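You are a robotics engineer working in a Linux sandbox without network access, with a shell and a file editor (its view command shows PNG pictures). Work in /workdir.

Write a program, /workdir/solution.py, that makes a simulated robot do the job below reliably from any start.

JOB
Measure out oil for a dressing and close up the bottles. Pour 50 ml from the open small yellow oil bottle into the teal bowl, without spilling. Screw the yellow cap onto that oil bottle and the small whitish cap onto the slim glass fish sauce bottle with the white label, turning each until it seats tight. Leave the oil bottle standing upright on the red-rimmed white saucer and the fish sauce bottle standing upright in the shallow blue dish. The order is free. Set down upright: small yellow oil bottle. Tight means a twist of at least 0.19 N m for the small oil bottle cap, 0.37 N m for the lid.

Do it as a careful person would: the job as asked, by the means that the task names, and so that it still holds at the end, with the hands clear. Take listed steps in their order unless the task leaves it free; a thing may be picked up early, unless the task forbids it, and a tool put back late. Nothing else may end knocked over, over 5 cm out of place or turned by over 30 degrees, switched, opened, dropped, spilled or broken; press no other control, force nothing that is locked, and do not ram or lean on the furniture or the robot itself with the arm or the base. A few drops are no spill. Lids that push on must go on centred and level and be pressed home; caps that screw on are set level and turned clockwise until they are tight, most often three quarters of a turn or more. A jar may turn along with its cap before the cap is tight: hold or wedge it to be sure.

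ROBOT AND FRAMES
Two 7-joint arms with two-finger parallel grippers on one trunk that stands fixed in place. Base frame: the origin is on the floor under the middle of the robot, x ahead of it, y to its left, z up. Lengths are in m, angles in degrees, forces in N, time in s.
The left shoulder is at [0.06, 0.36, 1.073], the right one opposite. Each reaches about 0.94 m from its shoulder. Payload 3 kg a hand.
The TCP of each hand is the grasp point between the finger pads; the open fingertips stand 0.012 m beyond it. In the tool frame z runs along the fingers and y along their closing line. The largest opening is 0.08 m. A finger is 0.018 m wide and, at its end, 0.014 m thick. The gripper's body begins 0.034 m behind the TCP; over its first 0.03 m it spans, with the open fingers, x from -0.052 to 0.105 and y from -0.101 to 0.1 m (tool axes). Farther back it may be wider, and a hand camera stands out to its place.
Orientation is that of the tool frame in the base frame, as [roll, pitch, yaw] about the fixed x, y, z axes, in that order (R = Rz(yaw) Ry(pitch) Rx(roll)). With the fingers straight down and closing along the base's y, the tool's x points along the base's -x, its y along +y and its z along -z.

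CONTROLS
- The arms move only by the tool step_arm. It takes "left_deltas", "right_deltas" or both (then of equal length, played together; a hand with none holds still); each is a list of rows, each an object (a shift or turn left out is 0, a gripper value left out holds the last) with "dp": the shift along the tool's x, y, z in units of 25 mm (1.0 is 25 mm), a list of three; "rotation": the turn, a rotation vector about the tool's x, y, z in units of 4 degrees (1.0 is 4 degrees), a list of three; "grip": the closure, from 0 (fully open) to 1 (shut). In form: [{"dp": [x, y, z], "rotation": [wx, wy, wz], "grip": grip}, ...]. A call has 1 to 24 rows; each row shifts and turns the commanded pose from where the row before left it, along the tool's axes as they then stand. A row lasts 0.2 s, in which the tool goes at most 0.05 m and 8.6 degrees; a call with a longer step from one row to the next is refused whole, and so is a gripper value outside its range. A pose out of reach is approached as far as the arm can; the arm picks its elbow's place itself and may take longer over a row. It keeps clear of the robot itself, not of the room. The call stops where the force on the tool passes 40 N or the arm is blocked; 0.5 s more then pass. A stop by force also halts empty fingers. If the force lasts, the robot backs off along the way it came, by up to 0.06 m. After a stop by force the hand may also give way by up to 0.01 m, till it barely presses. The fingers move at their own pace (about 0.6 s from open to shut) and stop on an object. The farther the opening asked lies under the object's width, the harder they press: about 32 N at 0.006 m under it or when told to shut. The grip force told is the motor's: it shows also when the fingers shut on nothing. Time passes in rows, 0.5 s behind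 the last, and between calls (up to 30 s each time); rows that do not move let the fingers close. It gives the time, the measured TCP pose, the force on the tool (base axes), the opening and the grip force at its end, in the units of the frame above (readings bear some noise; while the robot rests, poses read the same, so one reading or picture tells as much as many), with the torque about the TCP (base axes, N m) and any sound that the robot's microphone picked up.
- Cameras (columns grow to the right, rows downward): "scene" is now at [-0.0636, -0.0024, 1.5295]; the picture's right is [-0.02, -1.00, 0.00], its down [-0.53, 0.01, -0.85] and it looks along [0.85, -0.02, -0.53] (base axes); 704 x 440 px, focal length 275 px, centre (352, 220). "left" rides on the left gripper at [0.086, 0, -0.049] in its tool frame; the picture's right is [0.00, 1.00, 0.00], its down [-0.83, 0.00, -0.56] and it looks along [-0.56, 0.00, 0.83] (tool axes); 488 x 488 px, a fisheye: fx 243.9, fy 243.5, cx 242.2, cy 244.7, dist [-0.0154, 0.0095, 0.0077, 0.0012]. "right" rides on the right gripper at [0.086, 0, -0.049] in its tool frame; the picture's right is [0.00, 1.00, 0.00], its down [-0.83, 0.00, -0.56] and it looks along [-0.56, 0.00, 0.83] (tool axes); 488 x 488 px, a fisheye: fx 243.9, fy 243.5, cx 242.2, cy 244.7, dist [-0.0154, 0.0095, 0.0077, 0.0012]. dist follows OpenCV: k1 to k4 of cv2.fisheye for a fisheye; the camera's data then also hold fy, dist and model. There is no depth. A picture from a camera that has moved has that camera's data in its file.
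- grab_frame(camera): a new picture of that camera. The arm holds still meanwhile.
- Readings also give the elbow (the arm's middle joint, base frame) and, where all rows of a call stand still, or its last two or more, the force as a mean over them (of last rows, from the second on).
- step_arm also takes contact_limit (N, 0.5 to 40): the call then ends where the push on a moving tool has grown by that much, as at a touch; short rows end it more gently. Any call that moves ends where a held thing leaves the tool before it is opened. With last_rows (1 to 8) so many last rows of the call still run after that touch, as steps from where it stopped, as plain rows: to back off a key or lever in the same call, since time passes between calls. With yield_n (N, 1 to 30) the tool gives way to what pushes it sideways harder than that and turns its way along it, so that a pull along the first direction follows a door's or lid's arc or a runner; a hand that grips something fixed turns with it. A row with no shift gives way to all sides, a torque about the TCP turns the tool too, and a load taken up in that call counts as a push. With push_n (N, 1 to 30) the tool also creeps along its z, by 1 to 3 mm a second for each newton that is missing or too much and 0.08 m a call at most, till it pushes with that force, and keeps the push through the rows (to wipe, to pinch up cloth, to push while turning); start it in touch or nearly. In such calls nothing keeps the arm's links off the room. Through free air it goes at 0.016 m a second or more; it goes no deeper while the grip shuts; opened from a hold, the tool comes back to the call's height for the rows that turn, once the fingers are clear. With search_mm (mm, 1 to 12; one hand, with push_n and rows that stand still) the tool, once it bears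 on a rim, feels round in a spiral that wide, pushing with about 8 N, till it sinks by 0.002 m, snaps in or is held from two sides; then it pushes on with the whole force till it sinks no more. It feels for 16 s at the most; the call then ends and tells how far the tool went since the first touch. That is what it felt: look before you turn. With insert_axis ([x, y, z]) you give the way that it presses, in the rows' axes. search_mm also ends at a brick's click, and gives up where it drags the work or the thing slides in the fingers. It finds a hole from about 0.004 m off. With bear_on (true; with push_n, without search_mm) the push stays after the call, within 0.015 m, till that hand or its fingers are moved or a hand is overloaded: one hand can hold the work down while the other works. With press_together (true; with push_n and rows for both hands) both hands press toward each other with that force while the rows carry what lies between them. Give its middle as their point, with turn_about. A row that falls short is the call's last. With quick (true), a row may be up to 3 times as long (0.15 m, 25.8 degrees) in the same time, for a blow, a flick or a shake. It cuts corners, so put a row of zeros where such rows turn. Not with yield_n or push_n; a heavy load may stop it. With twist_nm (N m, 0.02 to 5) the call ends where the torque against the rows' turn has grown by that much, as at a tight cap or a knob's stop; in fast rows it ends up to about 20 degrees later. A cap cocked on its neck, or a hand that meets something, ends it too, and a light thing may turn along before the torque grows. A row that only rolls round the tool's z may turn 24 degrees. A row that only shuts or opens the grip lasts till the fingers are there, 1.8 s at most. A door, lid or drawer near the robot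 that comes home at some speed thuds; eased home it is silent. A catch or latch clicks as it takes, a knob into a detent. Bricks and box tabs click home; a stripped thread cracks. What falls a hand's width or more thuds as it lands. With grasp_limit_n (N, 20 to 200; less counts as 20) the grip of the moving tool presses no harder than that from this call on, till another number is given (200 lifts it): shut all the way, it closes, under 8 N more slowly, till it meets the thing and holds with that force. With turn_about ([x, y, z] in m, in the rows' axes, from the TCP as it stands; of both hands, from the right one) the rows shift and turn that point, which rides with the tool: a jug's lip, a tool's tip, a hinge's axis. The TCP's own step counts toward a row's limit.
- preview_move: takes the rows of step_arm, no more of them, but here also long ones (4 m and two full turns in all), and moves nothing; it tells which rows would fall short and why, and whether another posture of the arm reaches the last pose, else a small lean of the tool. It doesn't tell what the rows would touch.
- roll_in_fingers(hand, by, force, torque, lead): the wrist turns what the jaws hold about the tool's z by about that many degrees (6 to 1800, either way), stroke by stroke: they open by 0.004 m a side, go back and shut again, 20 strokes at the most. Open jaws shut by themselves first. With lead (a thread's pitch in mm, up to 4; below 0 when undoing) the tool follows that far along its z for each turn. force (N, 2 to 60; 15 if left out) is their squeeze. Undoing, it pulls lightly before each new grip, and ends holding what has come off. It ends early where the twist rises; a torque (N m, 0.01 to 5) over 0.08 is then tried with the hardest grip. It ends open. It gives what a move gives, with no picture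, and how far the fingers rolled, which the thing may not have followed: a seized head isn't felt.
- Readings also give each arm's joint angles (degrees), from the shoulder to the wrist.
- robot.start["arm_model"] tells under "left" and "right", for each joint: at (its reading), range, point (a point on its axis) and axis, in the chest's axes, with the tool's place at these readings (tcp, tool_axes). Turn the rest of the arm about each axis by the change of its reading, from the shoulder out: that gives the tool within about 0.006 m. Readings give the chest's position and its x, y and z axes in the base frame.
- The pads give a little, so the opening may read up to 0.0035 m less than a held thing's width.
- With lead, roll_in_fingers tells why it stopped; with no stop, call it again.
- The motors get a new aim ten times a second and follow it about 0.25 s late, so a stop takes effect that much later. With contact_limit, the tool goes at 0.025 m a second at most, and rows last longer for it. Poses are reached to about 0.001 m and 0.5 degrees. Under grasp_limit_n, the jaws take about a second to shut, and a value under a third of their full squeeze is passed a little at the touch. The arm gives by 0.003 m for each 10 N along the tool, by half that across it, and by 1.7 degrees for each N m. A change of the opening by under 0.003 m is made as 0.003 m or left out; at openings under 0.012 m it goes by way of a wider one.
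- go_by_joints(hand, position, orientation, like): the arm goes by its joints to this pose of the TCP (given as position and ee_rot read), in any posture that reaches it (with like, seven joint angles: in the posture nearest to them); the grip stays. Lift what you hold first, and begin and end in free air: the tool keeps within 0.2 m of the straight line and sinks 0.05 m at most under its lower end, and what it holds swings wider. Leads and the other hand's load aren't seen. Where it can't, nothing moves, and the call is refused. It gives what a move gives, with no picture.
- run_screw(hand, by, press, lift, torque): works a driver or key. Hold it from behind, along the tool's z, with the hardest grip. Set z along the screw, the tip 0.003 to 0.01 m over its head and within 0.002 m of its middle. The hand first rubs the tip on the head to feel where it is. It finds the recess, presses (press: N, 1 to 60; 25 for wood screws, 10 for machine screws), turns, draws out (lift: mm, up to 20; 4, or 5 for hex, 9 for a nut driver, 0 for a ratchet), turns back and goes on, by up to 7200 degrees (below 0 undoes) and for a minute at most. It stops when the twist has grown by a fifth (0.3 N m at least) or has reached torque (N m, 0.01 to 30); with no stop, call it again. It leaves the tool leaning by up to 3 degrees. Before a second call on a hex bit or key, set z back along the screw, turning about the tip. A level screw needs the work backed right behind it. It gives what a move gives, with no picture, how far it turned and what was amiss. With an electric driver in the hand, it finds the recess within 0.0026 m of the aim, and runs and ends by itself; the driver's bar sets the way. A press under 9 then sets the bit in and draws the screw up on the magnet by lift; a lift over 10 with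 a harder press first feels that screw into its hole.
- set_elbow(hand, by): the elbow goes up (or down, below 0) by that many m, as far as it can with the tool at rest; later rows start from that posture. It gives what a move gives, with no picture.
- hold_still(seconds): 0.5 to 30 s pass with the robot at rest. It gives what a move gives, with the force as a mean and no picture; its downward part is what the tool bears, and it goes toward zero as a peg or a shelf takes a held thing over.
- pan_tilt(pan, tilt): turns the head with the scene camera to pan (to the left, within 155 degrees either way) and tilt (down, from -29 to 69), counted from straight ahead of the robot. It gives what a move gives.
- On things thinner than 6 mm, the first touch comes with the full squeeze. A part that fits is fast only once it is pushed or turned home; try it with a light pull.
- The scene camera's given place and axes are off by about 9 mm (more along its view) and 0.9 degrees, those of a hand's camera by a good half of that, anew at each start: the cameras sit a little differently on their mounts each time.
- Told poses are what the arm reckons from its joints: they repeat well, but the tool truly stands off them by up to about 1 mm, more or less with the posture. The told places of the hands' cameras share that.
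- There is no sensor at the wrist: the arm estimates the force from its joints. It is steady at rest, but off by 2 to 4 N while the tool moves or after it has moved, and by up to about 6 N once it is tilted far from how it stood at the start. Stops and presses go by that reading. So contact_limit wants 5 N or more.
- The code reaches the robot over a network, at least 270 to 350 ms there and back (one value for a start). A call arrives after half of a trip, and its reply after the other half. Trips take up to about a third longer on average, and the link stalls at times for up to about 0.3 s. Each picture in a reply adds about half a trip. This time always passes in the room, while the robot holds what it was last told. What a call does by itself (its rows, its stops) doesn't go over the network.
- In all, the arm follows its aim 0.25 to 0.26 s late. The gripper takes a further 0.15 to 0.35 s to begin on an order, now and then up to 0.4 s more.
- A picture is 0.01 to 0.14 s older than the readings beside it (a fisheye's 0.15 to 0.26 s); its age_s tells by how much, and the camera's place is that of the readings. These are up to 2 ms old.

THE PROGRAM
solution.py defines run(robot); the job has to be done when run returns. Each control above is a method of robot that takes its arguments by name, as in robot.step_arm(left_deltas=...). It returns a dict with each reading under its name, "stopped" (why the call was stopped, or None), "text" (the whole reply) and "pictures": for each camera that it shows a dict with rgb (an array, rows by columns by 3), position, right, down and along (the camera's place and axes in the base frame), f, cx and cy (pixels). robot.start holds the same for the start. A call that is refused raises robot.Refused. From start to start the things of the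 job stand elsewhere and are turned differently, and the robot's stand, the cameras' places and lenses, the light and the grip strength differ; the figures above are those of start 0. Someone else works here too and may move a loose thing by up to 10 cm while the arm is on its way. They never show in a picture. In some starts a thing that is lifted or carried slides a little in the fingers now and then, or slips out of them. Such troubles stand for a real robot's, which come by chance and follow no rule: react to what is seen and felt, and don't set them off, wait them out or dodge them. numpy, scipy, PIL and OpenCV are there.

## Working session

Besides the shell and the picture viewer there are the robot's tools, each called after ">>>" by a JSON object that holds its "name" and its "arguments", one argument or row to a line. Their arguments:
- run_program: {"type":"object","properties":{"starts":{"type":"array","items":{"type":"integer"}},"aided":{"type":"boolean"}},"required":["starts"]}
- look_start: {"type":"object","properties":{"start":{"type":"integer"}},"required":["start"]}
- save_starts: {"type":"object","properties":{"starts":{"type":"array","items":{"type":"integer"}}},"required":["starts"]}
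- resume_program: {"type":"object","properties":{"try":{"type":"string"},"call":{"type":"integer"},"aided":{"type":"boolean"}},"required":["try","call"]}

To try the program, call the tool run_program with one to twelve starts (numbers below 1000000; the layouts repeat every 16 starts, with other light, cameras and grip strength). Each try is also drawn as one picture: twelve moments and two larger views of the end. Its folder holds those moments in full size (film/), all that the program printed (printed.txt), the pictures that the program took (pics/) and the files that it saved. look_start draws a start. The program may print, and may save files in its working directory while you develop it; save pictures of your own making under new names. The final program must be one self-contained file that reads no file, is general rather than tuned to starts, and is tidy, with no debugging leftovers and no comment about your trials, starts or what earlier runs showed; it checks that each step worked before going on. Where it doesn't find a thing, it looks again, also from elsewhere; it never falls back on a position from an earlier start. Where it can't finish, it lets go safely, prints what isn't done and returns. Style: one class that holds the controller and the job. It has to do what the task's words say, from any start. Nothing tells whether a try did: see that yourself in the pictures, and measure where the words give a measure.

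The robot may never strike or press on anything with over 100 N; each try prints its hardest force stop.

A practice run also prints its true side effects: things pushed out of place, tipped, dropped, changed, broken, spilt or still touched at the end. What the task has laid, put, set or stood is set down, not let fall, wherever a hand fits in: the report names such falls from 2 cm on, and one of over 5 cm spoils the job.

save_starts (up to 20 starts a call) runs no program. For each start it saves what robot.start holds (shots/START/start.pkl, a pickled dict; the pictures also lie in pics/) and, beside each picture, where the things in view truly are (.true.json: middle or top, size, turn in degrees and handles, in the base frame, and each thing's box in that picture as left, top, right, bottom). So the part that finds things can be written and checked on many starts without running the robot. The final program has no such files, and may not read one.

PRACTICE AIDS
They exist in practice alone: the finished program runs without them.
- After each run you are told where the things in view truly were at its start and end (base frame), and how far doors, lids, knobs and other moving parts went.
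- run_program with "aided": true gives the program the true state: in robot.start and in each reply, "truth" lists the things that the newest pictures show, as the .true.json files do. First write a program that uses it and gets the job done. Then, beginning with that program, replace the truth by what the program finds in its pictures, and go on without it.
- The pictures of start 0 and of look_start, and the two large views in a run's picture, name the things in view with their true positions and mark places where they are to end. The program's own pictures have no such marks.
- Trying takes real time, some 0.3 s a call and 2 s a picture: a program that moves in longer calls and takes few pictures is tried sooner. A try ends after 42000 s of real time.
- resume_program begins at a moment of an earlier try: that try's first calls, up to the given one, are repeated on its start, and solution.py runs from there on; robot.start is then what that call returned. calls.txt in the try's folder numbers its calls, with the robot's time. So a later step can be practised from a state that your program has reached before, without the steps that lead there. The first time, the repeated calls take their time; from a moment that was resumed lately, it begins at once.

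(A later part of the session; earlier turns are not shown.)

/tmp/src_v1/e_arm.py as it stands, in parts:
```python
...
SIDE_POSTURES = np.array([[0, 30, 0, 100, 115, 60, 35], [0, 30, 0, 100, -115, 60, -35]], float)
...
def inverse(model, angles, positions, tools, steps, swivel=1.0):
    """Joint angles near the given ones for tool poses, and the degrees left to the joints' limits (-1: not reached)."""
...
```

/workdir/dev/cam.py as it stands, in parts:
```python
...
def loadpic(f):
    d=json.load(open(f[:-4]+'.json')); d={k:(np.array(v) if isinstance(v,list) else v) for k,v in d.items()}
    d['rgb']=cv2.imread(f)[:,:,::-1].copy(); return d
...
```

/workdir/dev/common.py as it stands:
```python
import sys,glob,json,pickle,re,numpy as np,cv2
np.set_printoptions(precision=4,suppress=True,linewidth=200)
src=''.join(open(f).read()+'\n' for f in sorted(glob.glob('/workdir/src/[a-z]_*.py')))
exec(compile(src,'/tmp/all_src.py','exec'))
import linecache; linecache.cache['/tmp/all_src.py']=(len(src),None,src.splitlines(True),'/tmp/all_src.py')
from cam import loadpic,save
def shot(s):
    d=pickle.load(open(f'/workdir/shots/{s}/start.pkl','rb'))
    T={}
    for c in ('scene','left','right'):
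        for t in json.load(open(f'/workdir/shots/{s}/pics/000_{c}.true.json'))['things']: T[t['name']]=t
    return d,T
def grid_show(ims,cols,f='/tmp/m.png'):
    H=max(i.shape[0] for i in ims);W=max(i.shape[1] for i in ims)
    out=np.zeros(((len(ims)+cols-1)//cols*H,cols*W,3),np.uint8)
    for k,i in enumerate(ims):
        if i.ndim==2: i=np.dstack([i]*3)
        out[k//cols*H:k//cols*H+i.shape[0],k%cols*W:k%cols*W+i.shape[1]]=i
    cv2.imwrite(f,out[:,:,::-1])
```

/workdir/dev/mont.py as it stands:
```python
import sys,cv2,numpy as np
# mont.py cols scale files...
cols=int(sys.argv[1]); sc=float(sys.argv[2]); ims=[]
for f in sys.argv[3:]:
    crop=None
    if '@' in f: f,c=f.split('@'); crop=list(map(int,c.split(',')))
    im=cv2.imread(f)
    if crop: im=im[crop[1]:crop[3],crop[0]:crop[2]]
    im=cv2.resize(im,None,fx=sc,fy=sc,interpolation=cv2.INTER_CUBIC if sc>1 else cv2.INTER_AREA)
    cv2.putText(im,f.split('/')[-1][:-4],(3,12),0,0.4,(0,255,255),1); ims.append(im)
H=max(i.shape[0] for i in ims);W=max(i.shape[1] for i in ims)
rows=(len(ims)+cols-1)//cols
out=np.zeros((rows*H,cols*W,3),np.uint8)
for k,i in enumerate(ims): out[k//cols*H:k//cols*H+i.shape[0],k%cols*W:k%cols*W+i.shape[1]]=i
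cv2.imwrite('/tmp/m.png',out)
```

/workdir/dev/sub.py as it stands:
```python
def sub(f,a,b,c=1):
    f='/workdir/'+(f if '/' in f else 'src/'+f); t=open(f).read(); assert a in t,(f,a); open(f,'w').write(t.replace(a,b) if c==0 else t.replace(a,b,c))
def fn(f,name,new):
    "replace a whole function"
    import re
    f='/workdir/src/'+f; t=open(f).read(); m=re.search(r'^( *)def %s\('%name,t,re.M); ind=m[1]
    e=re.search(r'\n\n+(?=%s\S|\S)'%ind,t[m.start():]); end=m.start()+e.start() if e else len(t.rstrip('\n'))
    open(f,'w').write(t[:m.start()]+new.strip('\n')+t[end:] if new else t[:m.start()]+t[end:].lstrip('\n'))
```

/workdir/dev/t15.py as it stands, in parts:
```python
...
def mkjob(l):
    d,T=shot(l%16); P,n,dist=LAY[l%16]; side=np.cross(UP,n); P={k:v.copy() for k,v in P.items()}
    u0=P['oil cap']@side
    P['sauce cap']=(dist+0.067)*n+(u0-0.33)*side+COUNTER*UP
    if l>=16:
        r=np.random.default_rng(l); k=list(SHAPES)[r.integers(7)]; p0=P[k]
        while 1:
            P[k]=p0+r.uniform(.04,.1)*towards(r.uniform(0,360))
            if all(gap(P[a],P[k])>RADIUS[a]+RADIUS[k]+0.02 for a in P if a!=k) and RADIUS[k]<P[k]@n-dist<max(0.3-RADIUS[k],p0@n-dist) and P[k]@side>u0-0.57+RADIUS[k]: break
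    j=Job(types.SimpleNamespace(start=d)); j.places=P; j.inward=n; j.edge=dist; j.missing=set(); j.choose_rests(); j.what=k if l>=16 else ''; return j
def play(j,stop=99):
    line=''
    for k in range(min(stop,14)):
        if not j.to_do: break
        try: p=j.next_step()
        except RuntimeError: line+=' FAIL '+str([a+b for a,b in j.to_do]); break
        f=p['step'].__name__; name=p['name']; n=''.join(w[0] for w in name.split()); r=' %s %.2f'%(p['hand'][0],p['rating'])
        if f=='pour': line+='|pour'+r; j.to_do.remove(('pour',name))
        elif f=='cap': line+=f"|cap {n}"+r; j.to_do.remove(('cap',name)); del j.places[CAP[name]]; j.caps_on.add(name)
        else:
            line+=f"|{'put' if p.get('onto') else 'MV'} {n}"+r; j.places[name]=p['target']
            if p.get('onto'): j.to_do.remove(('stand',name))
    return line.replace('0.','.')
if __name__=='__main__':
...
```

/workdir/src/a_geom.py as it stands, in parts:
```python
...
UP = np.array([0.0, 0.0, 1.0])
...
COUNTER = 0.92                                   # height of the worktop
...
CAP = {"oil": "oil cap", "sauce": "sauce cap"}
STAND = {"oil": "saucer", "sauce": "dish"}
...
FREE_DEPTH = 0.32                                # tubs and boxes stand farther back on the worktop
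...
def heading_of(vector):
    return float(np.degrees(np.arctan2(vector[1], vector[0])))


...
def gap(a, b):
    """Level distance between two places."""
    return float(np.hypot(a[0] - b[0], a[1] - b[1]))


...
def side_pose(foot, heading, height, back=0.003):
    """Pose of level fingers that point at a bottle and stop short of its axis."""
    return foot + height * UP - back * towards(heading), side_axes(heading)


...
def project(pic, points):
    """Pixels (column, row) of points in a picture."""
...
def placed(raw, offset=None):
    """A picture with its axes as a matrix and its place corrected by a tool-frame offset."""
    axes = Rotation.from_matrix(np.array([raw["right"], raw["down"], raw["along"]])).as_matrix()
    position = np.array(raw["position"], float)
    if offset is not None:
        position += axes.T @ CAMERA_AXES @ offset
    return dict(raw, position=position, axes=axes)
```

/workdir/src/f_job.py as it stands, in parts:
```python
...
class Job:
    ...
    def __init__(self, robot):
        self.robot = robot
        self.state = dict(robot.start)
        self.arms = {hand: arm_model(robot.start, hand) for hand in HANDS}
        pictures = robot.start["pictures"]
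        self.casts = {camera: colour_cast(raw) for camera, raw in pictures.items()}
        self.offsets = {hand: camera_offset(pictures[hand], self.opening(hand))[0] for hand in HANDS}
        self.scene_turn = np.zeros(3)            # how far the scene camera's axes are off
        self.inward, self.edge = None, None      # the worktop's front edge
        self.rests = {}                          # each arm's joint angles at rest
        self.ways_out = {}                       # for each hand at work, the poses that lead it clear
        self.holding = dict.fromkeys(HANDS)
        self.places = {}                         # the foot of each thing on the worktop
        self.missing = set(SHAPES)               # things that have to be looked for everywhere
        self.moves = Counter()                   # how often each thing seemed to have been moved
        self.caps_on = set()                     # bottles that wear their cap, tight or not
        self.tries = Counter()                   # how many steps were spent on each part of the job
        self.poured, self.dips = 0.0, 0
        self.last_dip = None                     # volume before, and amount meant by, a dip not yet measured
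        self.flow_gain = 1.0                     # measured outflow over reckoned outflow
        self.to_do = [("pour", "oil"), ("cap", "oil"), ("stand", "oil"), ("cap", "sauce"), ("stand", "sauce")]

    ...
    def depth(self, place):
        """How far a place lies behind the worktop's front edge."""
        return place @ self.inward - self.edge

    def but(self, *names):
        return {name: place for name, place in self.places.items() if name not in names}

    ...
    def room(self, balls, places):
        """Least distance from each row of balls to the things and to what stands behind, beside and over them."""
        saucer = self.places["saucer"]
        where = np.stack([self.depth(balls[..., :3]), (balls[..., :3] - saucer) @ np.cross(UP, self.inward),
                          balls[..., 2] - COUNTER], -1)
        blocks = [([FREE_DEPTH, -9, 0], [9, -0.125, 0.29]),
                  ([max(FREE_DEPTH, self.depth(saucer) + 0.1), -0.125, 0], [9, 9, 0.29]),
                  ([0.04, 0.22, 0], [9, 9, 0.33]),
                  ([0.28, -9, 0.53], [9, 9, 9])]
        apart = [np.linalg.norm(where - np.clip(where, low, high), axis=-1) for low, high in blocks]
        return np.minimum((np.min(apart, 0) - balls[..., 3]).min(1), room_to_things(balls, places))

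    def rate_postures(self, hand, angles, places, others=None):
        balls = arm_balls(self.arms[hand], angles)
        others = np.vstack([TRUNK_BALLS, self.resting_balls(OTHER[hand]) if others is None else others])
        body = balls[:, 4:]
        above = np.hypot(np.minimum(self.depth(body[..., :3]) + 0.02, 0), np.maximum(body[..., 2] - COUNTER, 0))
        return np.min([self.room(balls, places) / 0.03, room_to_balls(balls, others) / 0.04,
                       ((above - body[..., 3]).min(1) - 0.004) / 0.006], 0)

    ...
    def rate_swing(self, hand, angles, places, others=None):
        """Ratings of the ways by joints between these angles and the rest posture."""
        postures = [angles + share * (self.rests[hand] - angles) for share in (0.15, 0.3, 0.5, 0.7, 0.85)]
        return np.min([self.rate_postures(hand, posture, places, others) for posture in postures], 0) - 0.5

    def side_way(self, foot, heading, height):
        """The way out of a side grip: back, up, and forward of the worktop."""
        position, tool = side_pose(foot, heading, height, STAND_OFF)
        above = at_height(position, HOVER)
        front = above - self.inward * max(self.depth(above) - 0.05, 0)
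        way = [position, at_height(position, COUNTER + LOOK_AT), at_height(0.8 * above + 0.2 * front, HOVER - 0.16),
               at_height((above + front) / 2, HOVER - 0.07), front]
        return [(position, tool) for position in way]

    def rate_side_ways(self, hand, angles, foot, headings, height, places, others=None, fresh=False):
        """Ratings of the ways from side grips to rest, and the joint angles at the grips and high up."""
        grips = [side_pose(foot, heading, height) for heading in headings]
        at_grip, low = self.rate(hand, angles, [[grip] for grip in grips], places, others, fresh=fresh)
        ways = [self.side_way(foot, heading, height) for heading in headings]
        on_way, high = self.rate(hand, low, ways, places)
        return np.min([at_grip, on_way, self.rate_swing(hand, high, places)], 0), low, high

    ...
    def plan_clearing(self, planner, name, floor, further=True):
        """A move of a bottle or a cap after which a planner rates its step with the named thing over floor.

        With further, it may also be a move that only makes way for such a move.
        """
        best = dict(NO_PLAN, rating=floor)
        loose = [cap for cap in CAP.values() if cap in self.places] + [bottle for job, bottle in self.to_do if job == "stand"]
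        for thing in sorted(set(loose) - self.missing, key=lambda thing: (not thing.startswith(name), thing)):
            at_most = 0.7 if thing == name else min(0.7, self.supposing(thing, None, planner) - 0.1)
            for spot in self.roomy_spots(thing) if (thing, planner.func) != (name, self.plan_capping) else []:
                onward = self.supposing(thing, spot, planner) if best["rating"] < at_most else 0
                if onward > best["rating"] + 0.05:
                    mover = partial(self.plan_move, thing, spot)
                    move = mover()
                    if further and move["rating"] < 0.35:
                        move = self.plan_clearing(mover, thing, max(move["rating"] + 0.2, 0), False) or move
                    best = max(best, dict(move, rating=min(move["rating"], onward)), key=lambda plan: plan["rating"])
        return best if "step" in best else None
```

```bash
cd /workdir/dev; cat > x.py <<'E'
from t15 import *
seen={}
for l in range(16):
    j=mkjob(l); al=np.cross(UP,j.inward); u0=j.places['oil cap']@al
    c=lambda p:(round(100*j.depth(p)),round(100*(p@al-u0)))
    print(c(j.places['saucer']),end=' ')
    for q in (l,l+16):
        for k,t in shot(q)[1].items():
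            p=np.array(t.get('centre',t.get('top')))
            if .9<p[2]<1.5 and c(p)[1]>-30: seen.setdefault(k,[]).append((*c(p),round(p[2]-.92,2),*t['size']))
print()
for k,v in seen.items(): print(k,np.min(v,0)[:2],np.max(v,0))
E
python x.py; ls ../runs/012_start26/pics/*.png | wc -l; python mont.py 3 1 ../runs/012_start26/pics/003_left.png ../runs/012_start11/pics/003_left.png ../runs/012_start11/pics/000_scene.png@0,0,488,440
```

```text
(14, 28) (20, 20) (11, 18) (34, 19) (10, 33) (17, 33) (20, 27) (21, 32) (28, 31) (11, 33) (35, 24) (37, 14) (33, 14) (7, 28) (33, 27) (13, 18) 
small oil bottle [  4. -17.] [23.     1.     0.12   0.072  0.069  0.246]
cheese bowl [ 12. -25.] [25.    -7.     0.03   0.13   0.124  0.056]
saucer [ 7. 14.] [37.    33.     0.01   0.13   0.13   0.015]
fish sauce bottle [  2. -27.] [ 13.    -14.      0.08    0.042   0.042   0.168]
small oil bottle cap [11.  0.] [11.     0.     0.01   0.036  0.035  0.015]
tall tub lid [44. -9.] [44.    -9.     0.28   0.232  0.232  0.008]
annatto tub lid [ 46. -28.] [ 46.    -28.      0.27    0.13    0.13    0.006]
12[ WARN:0@0.006] global loadsave.cpp:275 findDecoder imread_('../runs/012_start26/pics/003_left.png'): can't open/read file: check file path/integrity
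Traceback (most recent call last):
  File "/workdir/dev/mont.py", line 9, in <module>
    im=cv2.resize(im,None,fx=sc,fy=sc,interpolation=cv2.INTER_CUBIC if sc>1 else cv2.INTER_AREA)
cv2.error: OpenCV(4.12.0) /io/opencv/modules/imgproc/src/resize.cpp:4208: error: (-215:Assertion failed) !ssize.empty() in function 'resize'
```

View /tmp/m.png

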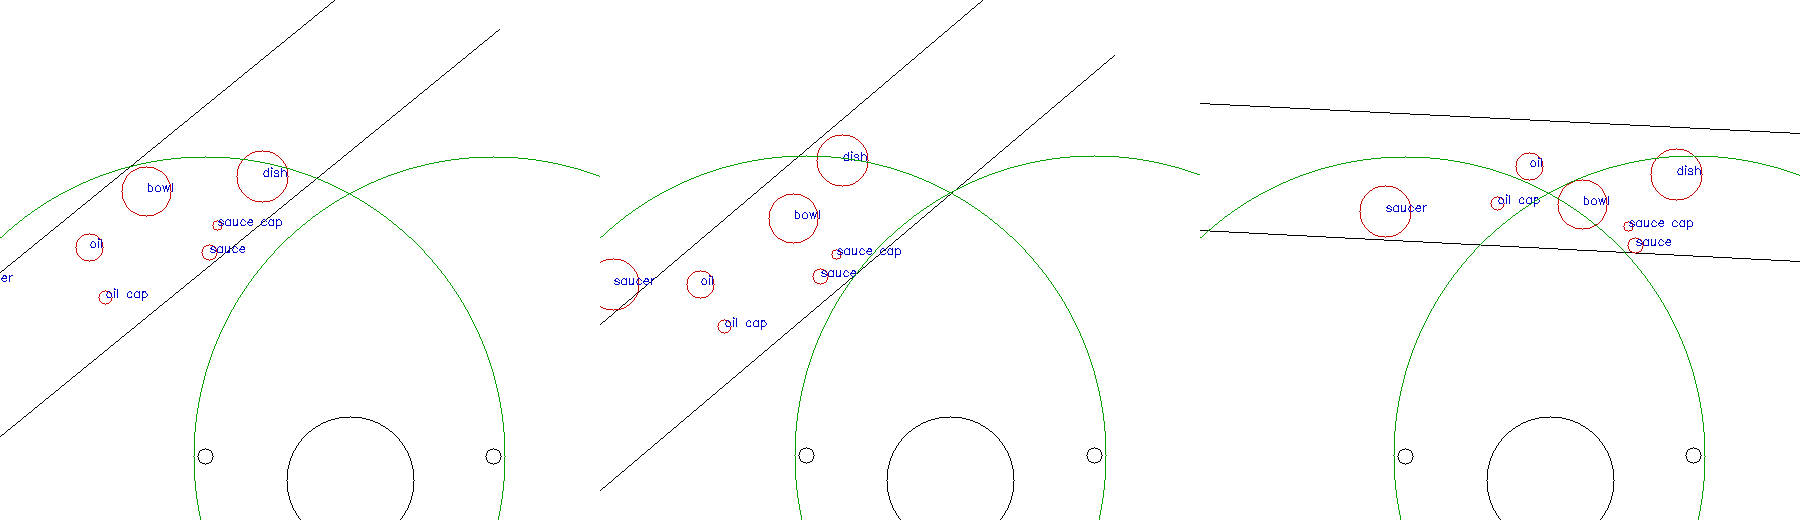

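```bash
cd /workdir/dev; cat > x.py <<'E'
from t15 import *
for l in (10,11):
    j=mkjob(l); H=heading_of(j.inward); arm=j.arms['left']; P=j.but('oil','sauce','oil cap','sauce cap'); print(l,arm['range'].T)
    for h in range(-40,51,10):
      o=[]
      for seed in SIDE_POSTURES:
        g=side_pose(j.places['saucer'],H+h,.1); a,m=inverse(arm,seed[None],g[0][None],g[1][None],25,0.); s='%s m%.0f r%.1f'%(a[0].round().astype(int).tolist(),m[0],j.rate_postures('left',a,P)[0])
        if m[0]<0: continue
        for p in j.side_way(j.places['saucer'],H+h,.1):
            a,m=inverse(arm,a,p[0][None],p[1][None],8); s+=' %.0f/%.1f'%(m[0],j.rate_postures('left',a,P)[0])
        o.append(s+' %s sw%.1f'%(a[0].round().astype(int).tolist(),j.rate_swing('left',a,P)[0]))
      print(h,' | '.join(o).replace(', ',','))
E
python x.py; ls ../runs/012_start26/pics/*.png | xargs -n1 basename | tr '\n' ' ';  python mont.py 3 1 $(ls ../runs/012_start26/pics/*left.png | sed -n 3p) $(ls ../runs/012_start11/pics/*left.png | sed -n 3p) ../runs/012_start11/pics/000_scene.png@0,0,488,440
```

```text
10 [[-164.  -99. -164.    6. -164.  -33. -209.]
 [ 164.   99.  164.  174.  164.  179.  119.]]
-40 [-67,33,0,101,106,74,44] m58 r0.3 63/-1.5 63/-1.6 59/-1.5 53/-0.1 45/1.6 [-81,-19,-13,129,85,92,69] sw1.1
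-30 [-65,30,0,106,116,67,39] m48 r1.1 52/0.1 54/0.1 51/0.4 45/1.3 37/1.1 [-77,-27,-12,137,89,77,70] sw0.7
-20 [-62,27,0,110,128,60,32] m36 r1.1 40/1.9 42/1.9 45/2.0 39/2.0 31/0.1 [-73,-35,-10,143,94,61,70] sw-0.2
-10 [-59,25,0,113,142,54,25] m22 r1.1 26/2.6 27/2.9 34/2.9 36/2.1 28/-0.5 [-66,-42,-7,146,101,43,68] sw-0.7
0 [-56,23,0,114,157,49,16] m7 r1.1 9/2.6 11/3.0 16/3.4 27/1.9 28/-0.4 [-55,-45,-7,146,115,23,58] sw-0.6
10 
20 
30 [-50,24,0,113,-154,50,-17] m10 r-0.3 12/1.2 13/1.2 16/2.4 21/1.8 23/-0.8 [-58,-47,-2,146,-135,13,-46] sw-1.0
40 [-47,25,0,112,-140,55,-26] m24 r-0.6 28/0.4 30/0.4 33/1.8 34/1.9 23/-0.5 [-50,-49,-2,151,-112,30,-66] sw-0.8
50 [-44,27,0,110,-126,61,-33] m38 r-0.7 42/-0.5 44/-0.5 44/1.1 35/2.3 23/0.1 [-41,-47,0,151,-102,49,-72] sw-0.4
11 [[-164.  -99. -164.    6. -164.  -33. -209.]
 [ 164.   99.  164.  174.  164.  179.  119.]]
-40 [-63,19,0,123,112,74,35] m51 r0.3 44/-1.6 44/-1.6 37/-1.5 31/-0.4 25/-1.3 [-79,-45,-17,149,78,88,75] sw-1.3
-30 [-60,16,0,127,124,67,30] m40 r1.1 37/0.1 36/0.1 30/0.1 25/0.5 18/-2.2 [-75,-56,-15,156,81,71,79] sw-2.2
-20 [-57,14,0,130,137,62,24] m27 r1.1 31/1.9 31/1.9 26/2.0 20/-0.2 13/-2.3 [-67,-66,-11,161,84,51,83] sw-2.6
-10 [-54,12,0,132,152,57,16] m12 r1.1 17/2.6 18/2.9 23/2.0 20/-0.3 10/-1.0 [-49,-73,-9,164,85,21,87] sw-1.5
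0 
10 
20 [-45,11,0,132,-161,55,-11] m3 r-0.1 6/1.2 7/1.2 10/1.9 17/-0.2 4/-2.6 [-64,-69,0,155,-136,-6,-44] sw-2.7
30 [-42,13,0,131,-146,59,-19] m18 r-0.4 24/0.4 25/0.4 23/1.8 18/0.2 7/-1.8 [-52,-77,0,167,-90,18,-90] sw-2.0
40 [-38,14,0,129,-132,64,-26] m32 r-0.6 33/-0.4 33/-0.5 26/1.2 19/0.8 9/0.6 [-32,-74,4,165,-87,49,-88] sw-0.8
50 [-35,17,0,126,-119,70,-32] m45 r-0.7 39/-1.0 39/-1.0 31/0.4 23/1.3 13/1.1 [-23,-66,9,161,-84,70,-84] sw-0.4
000_left.png 000_right.png 000_scene.png 001_left.png 002_right.png 006_left.png 007_right.png 008_scene.png 010_left.png 013_left.png 017_right.png 019_right.png 
```

View /tmp/m.png

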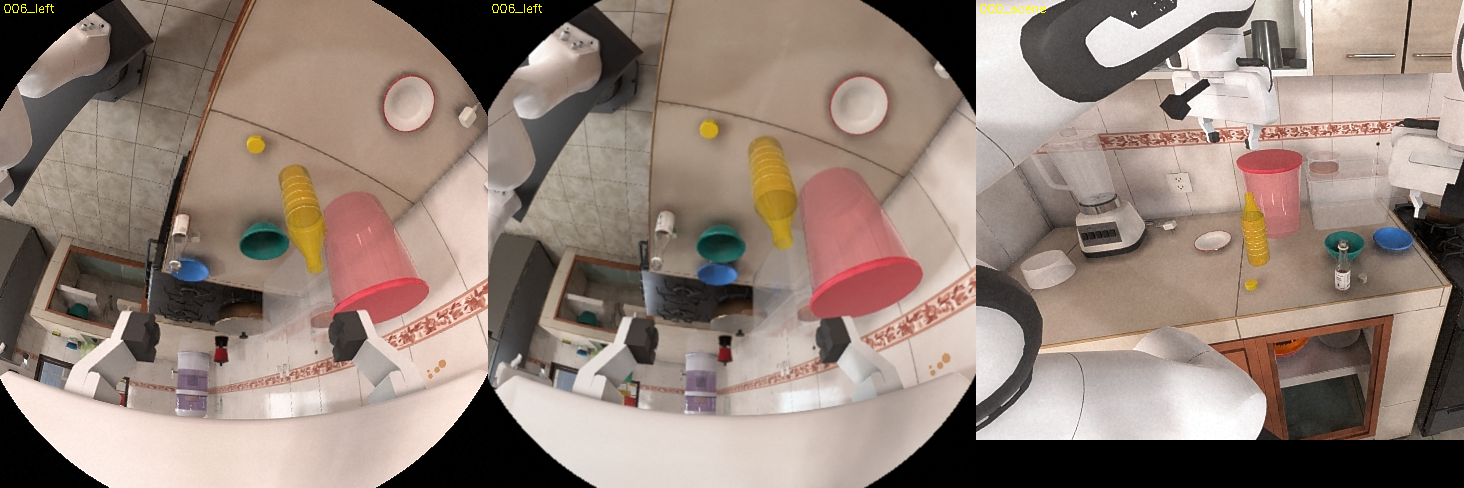

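```bash
cd /workdir/dev; cat > x.py <<'E'
from t15 import *
j=mkjob(11); al=np.cross(UP,j.inward); u0=j.places['oil cap']@al; ims=[]
for f in ('008_scene','010_left'):
    pic=placed(loadpic('../runs/012_start11/pics/%s.png'%f)); u,d=np.meshgrid(np.arange(1.0,-.1,-.0016),np.arange(.6,-.05,-.0016))
    P=(u+u0)[...,None]*al+(d+j.edge)[...,None]*j.inward+COUNTER*UP; px=project(pic,P).astype(np.float32); im=cv2.remap(pic['rgb'],px[...,0],px[...,1],1)
    for a in range(0,11):
        for b in range(0,7): cv2.circle(im,(int((1-a/10)/.0016),int((.6-b/10)/.0016)),2,(0,0,255),-1)
        cv2.putText(im,str(a*10),(int((1-a/10)/.0016),395),0,.45,(0,0,255))
    ims.append(im)
grid_show(ims,2)
E
python x.py
```

```text
(no output)
```

View /tmp/m.png

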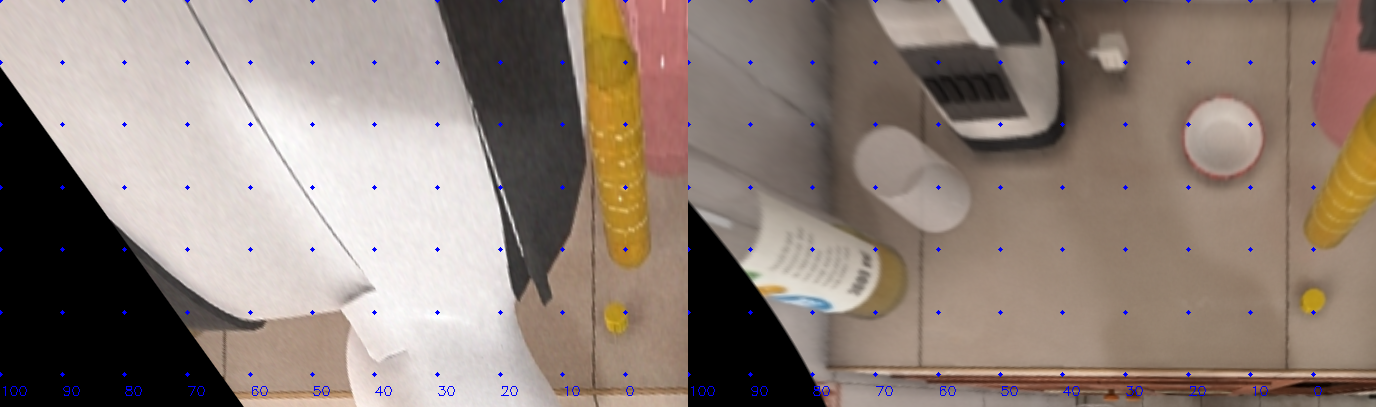

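```bash
cd /workdir/dev; python - <<'E'
from sub import *
F='f_job.py'; S='i_steps.py'
sub(F,'''                  ([0.04, 0.22, 0], [9, 9, 0.33]),
''','''                  ([FREE_DEPTH + 0.03, 0.125, 0], [9, 9, 0.42]),
                  ([0.21, 0.22, 0], [9, 9, 0.12]),
                  ([0.04, 0.31, 0], [9, 9, 0.35]),
''')
sub(F,'''    def side_way(self, foot, heading, height):
        """The way out of a side grip: back, up, and forward of the worktop."""''','''    def side_way(self, hand, foot, heading, height):
        """The way out of a side grip: back, up, and toward the worktop's edge."""''')
sub(F,'''        front = above - self.inward * max(self.depth(above) - 0.05, 0)
''','''        front = above - self.inward * max(min(self.depth(above) - 0.05, gap(above, self.arms[hand]["point"][1]) - 0.52), 0)
''')
for f in (F,S,'g_ctl.py'): sub(f,'self.side_way(','self.side_way(hand, ',0)
sub(F,'''        loose = [cap for cap in CAP.values() if cap in self.places] + [bottle for job, bottle in self.to_do if job == "stand"]
        for thing in sorted(set(loose) - self.missing, key''','''        loose = {*CAP, *CAP.values()} & set(self.but(*self.missing))
        for thing in sorted(loose, key''')
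sub(F,'''        self.poured, self.dips''','''        self.at_hand = None                      # the part that the last step was for
        self.poured, self.dips''')
fn(S,'next_step','''
    def due(self):
        """For each bottle's next part of the job, if its things have been found, the planner."""
        planners = {}
        for name in CAP:
            part = next((part for part in self.to_do if part[1] == name), None)
            if part and self.tries[part] < 9 and set(CAP) <= set(self.places):
                needed, planner = {
                    "pour": ("bowl", partial(self.plan_pour)),
                    "cap": (CAP[name], partial(self.plan_capping, name)),
                    "stand": (STAND[name], partial(self.plan_carry, name, self.places.get(STAND[name]), STAND[name]))}[part[0]]
                if not {name, needed, "saucer"} & self.missing:
                    planners[part] = planner
        return planners

    def next_step(self):
        """The plan for a step that is due and has room, or for one that makes room."""
        planners = sorted(self.due().items(), key=lambda item: item[0] != self.at_hand)
        best = dict(rating=0.0)
        for part, planner in planners:
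            best = max(best, dict(planner(), part=part), key=lambda plan: plan["rating"])
            if best["rating"] > (0.35 if part == self.at_hand else 0.7):
                break
        floor = 1.7 * best["rating"]
        for part, planner in planners:
            plan = floor < 0.6 and self.tries[part] < 5 and self.plan_clearing(planner, part[1], floor)
            if plan:
                best, floor = dict(plan, part=part), plan["rating"]
        if "step" not in best:
            raise RuntimeError(f"not found: {', '.join(sorted(self.missing))}" if self.missing else "no way to go on")
        self.at_hand = best["part"]
        self.tries[self.at_hand] += 1
        return best
''')
sub('dev/t15.py',"            if p.get('onto'): j.to_do.remove(('stand',name))\n","            if p.get('onto'): j.to_do.remove(('stand',name)); j.places[name]=p['target']+.004*UP\n            elif name in CAP and ('stand',name) not in j.to_do: j.to_do.append(('stand',name))\n")
E
time ./par.sh t15.py 10 11 13 0 1 2 3 4 5 6 7 8 9 12 14 15
```

```text
10 |pour l .61|MV s l .79|MV o l .79|cap o l .79|MV s l .79|put o l .79|MV sc l .89|MV s l .89|cap s l .89|put s l 1.60 54s
13 |pour l 1.23|MV o l 1.06|MV oc l .73|MV o l .73|cap o l .73|put o l 1.10|MV s l .03|cap s r .03|put s r 1.26 131s
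1 |pour l 1.41|cap s r .82|put s r 1.60|MV o l 1.10|cap o l 1.10|put o l 1.10 8s
3 |pour l 1.60|MV o l 1.10|cap o l 1.10|put o l .85|MV s r 1.10|cap s r 1.10|put s r 1.60 7s
5 |pour l 1.52|MV o l .58|cap o l .58|put o l 1.10|MV s l 1.03|cap s r 1.03|put s r 1.34 17s
7 |pour l 1.17|cap o l .87|put o l 1.10|MV s r 1.10|cap s r 1.10|put s r 1.30 7s
9 |pour l .89|MV s l 1.10|cap s r 1.10|put s r 1.14|MV o l 1.10|cap o l 1.10|put o l 1.10 18s
14 |pour l .93|cap o l .61|put o l 1.10|MV s l 1.09|cap s r 1.09|put s r 1.60 10s
11 |pour l .61|MV o l .61|cap o l .75|MV s l .45|MV o r .45|MV sc l .45|MV s l .55|cap s l .55|MV s l .99|MV o l .81|put s l 1.10|put o l .19 131s
0 |pour l 1.35|MV o l 1.07|cap o l 1.07|put o l 1.10|MV s r .80|cap s r .80|put s l 1.60 14s
2 |pour l 1.30|MV s l .79|cap s r .79|put s r 1.47|MV o l 1.08|cap o l 1.08|put o l 1.10 11s
4 |MV s l 1.09|cap s r 1.09|put s r 1.60|pour r .61|MV o l 1.10|cap o l 1.10|put o l 1.10 11s
6 |cap s r 1.00|put s r 1.60|pour l 1.23|MV o l 1.10|cap o l 1.10|put o l 1.10 6s
8 |pour l 1.44|MV o l .59|cap o l .59|put o l 1.10|MV s l 1.10|cap s r 1.10|put s r 1.25 26s
12 |pour l .87|MV o l .92|cap o l .92|put o l .72|MV s r 1.07|cap s r 1.07|put s r 1.60 8s
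15 |MV s r .80|cap s r .80|pour l .86|put s r 1.60|MV o l 1.10|cap o l 1.10|put o l 1.10 8s
real	4m18.663s
user	7m54.669s
sys	0m2.479s
```

```bash
cd /workdir && wc -l src/* dev/tail.py && cat build.sh && cat src/a_geom.py
```

```text
  181 src/a_geom.py
   52 src/b_fit.py
  236 src/c_find.py
   86 src/d_oil.py
  112 src/e_arm.py
  309 src/f_job.py
  130 src/g_ctl.py
  160 src/h_look.py
  302 src/i_steps.py
   80 dev/tail.py
 1648 total
#!/bin/bash
cd /workdir; python - "$1" <<'P'
import glob,sys
out=''
for f in sorted(glob.glob('src/[a-z]_*.py')):
    t=open(f).read().strip('\n'); out+=('' if not out else '\n' if t.startswith('    ') else '\n\n')+t+'\n'
if sys.argv[1]=='dev': out+=open('dev/tail.py').read()
open('solution.py','w').write(out)
P
python -m pyflakes solution.py 2>/dev/null; python -c "import solution" && wc -l solution.py
import warnings
from collections import Counter
from functools import partial

import cv2
import numpy as np
from scipy.ndimage import map_coordinates
from scipy.optimize import least_squares, minimize
from scipy.spatial.distance import cdist
from scipy.spatial.transform import Rotation

UP = np.array([0.0, 0.0, 1.0])
HANDS = ("left", "right")
OTHER = {"left": "right", "right": "left"}
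COUNTER = 0.92                                   # height of the worktop
CAMERA_AT = np.array([0.086, 0.0, -0.049])       # hand camera, tool frame
CAMERA_AXES = np.array([[0.0, 1.0, 0.0], [-0.8269, 0.0, -0.5623], [-0.5623, 0.0, 0.8269]])

# Outlines of the things: heights and the radii at these heights.
SHAPES = {
    "oil": ([0, 0.005, 0.17, 0.22, 0.246], [0.031, 0.0355, 0.0355, 0.0137, 0.0137]),
    "sauce": ([0, 0.08, 0.095, 0.12, 0.135, 0.168], [0.021, 0.021, 0.019, 0.0124, 0.0113, 0.0113]),
    "oil cap": ([0, 0.015], [0.0177, 0.0177]),
    "sauce cap": ([0, 0.018], [0.014, 0.0138]),
    "bowl": ([0, 0.025, 0.056], [0.035, 0.053, 0.0635]),
    "saucer": ([0, 0.015], [0.04, 0.065]),
    "dish": ([0, 0.03], [0.045, 0.066]),
}
HEIGHT = {name: shape[0][-1] for name, shape in SHAPES.items()}
RADIUS = {name: max(shape[1]) for name, shape in SHAPES.items()}
TITLE = {name: name for name in SHAPES} | {"oil": "oil bottle", "sauce": "fish sauce bottle"}
CAP = {"oil": "oil cap", "sauce": "sauce cap"}
STAND = {"oil": "saucer", "sauce": "dish"}
CARRY_AT = {"oil": 0.1, "sauce": 0.13}           # heights at which the bottles are gripped
HOLD_AT = {"oil": 0.11, "sauce": 0.066}
LIFT = {"oil": 0.04, "sauce": 0.05}
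GRIP_FORCE = {"oil": 20, "sauce": 32, "oil cap": 36, "sauce cap": 200}
SQUEEZE = 0.006                                  # the thin oil bottle is never pressed in by more
COLLAR = 0.0135                                  # radius of the band round the fish sauce bottle's neck
CAP_GRIP = 0.014                                 # height of the TCP over a gripped cap's rim
SEATED = 0.011                                   # how far a cap sinks over its bottle's mouth
TIGHT = {"oil": 0.19, "sauce": 0.37}             # twists at which the caps are tight
WANTED = 50.0                                    # millilitres of oil
LOOK_AT = 0.14                                   # height of level fingers while their camera looks at a thing
STAND_OFF = 0.09                                 # from a bottle's axis to the TCP before a side grip
FREE_DEPTH = 0.32                                # tubs and boxes stand farther back on the worktop
HOVER = COUNTER + 0.39                           # the hands change their posture at this height


# ---------------------------------------------------------------- geometry

def turn(vector):
    """Rotation matrix of a rotation vector in degrees."""
    return Rotation.from_rotvec(vector, degrees=True).as_matrix()


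def turn_between(a, b):
    """Rotation vector in degrees that leads from axes a to axes b, in a's axes."""
    return Rotation.from_matrix(a.T @ b).as_rotvec(degrees=True)


def towards(heading):
    """Level unit vector of a heading in degrees."""
    return np.array([np.cos(np.radians(heading)), np.sin(np.radians(heading)), 0.0])


def heading_of(vector):
    return float(np.degrees(np.arctan2(vector[1], vector[0])))


def unit(vector):
    return vector / np.linalg.norm(vector, axis=-1, keepdims=True)


def gap(a, b):
    """Level distance between two places."""
    return float(np.hypot(a[0] - b[0], a[1] - b[1]))


def at_height(place, z):
    return np.array([place[0], place[1], z])


def seat(name, foot):
    """Where the rim of a cap lies that is set on its bottle."""
    return foot + (HEIGHT[name] - SEATED) * UP


def side_axes(heading):
    """Tool axes with level fingers along the heading and the camera on top."""
    return np.column_stack([UP, towards(heading - 90), towards(heading)])


def side_pose(foot, heading, height, back=0.003):
    """Pose of level fingers that point at a bottle and stop short of its axis."""
    return foot + height * UP - back * towards(heading), side_axes(heading)


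def down_axes(heading, lean=0.0):
    """Tool axes with the fingers down, leaning forward, and the camera facing the heading."""
    axes = np.column_stack([-towards(heading), towards(heading + 90), -UP])
    return axes @ turn([0.0, -lean, 0.0])


def between(a, b, count):
    """So many evenly spaced poses after pose a, up to pose b."""
    shares = np.arange(1, count + 1)[:, None] / count
    return list(zip(a[0] + shares * (b[0] - a[0]), a[1] @ turn(shares * turn_between(a[1], b[1]))))


def spaced(poses, count):
    """A path through the poses with each leg cut into so many pieces."""
    return poses[:1] + [pose for a, b in zip(poses, poses[1:]) for pose in between(a, b, count)]


# ---------------------------------------------------------------- pictures

def project(pic, points):
    """Pixels (column, row) of points in a picture."""
    v = (np.asarray(points) - pic["position"]) @ pic["axes"].T
    x, y, z = v[..., 0], v[..., 1], v[..., 2]
    if "dist" in pic:
        r = np.hypot(x, y) + 1e-12
        angle = np.arctan2(r, z)
        k, a2 = pic["dist"], angle * angle
        scale = angle * (1 + a2 * (k[0] + a2 * (k[1] + a2 * (k[2] + a2 * k[3])))) / r
    else:
        scale = 1 / np.maximum(z, 1e-3)
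    return np.stack([pic["cx"] + pic["f"] * x * scale, pic["cy"] + pic.get("fy", pic["f"]) * y * scale], -1)


def sample(layer, pixels):
    """Values of a one-channel image at pixels; 0 outside."""
    return map_coordinates(layer, [pixels[..., 1], pixels[..., 0]], order=1)


def in_tool_frame(raw, offset=np.zeros(3)):
    """A hand camera's picture with its place given in the tool frame."""
    return dict(raw, position=CAMERA_AT + offset, axes=CAMERA_AXES)


def camera_offset(raw, opening):
    """How far a hand camera sits off its nominal place, from the edges of the black finger pads.

    Returns the offset in the tool frame and the contrast found along those edges.
    """
    pic = in_tool_frame(raw)
    light = cv2.GaussianBlur(np.log(raw["rgb"].mean(2) + 10), (0, 0), 0.8)
    run = np.linspace(0.002, 0.015, 12)[:, None]
    corner = np.array([0.009, opening / 2 + 0.0092, -0.006])
    edges = np.vstack([corner + run * [0, 0.01, 1], corner + run * [-1, -0.045, 0]])
    outward = np.repeat([[0, 0.0008, 0], [0, 0.0006, -0.0006]], len(run), 0)
    edges, outward = (np.vstack([a, a * [1, -1, 1]]) for a in (edges, outward))

    def contrast(shifts):
        shifts = np.atleast_2d(shifts)[:, None]
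        points = edges - shifts[..., :3] + np.cross(shifts[..., 3:] * 10 * CAMERA_AXES[2], edges)
        step = sample(light, project(pic, points + outward)) - sample(light, project(pic, points - outward))
        return step.mean(1)

    span = np.arange(-0.014, 0.0141, 0.001)
    grid = np.stack(np.meshgrid(span, span, 2.2 * span), -1).reshape(-1, 3) @ np.c_[CAMERA_AXES, np.zeros(3)]
    best = descend(lambda x: -contrast(x)[0], grid[contrast(grid).argmax()], 0.0006)
    return best[:3], float(contrast(best)[0])


def descend(cost, start, step):
    """Local minimum of a cost near start."""
    start = np.asarray(start, float)
    simplex = start + np.vstack([np.zeros(len(start)), np.diag(np.broadcast_to(step, start.shape))])
    options = dict(initial_simplex=simplex, xatol=2e-5, fatol=1e-4)
    return minimize(cost, start, method="Nelder-Mead", options=options).x


def placed(raw, offset=None):
    """A picture with its axes as a matrix and its place corrected by a tool-frame offset."""
    axes = Rotation.from_matrix(np.array([raw["right"], raw["down"], raw["along"]])).as_matrix()
    position = np.array(raw["position"], float)
    if offset is not None:
        position += axes.T @ CAMERA_AXES @ offset
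    return dict(raw, position=position, axes=axes)
```

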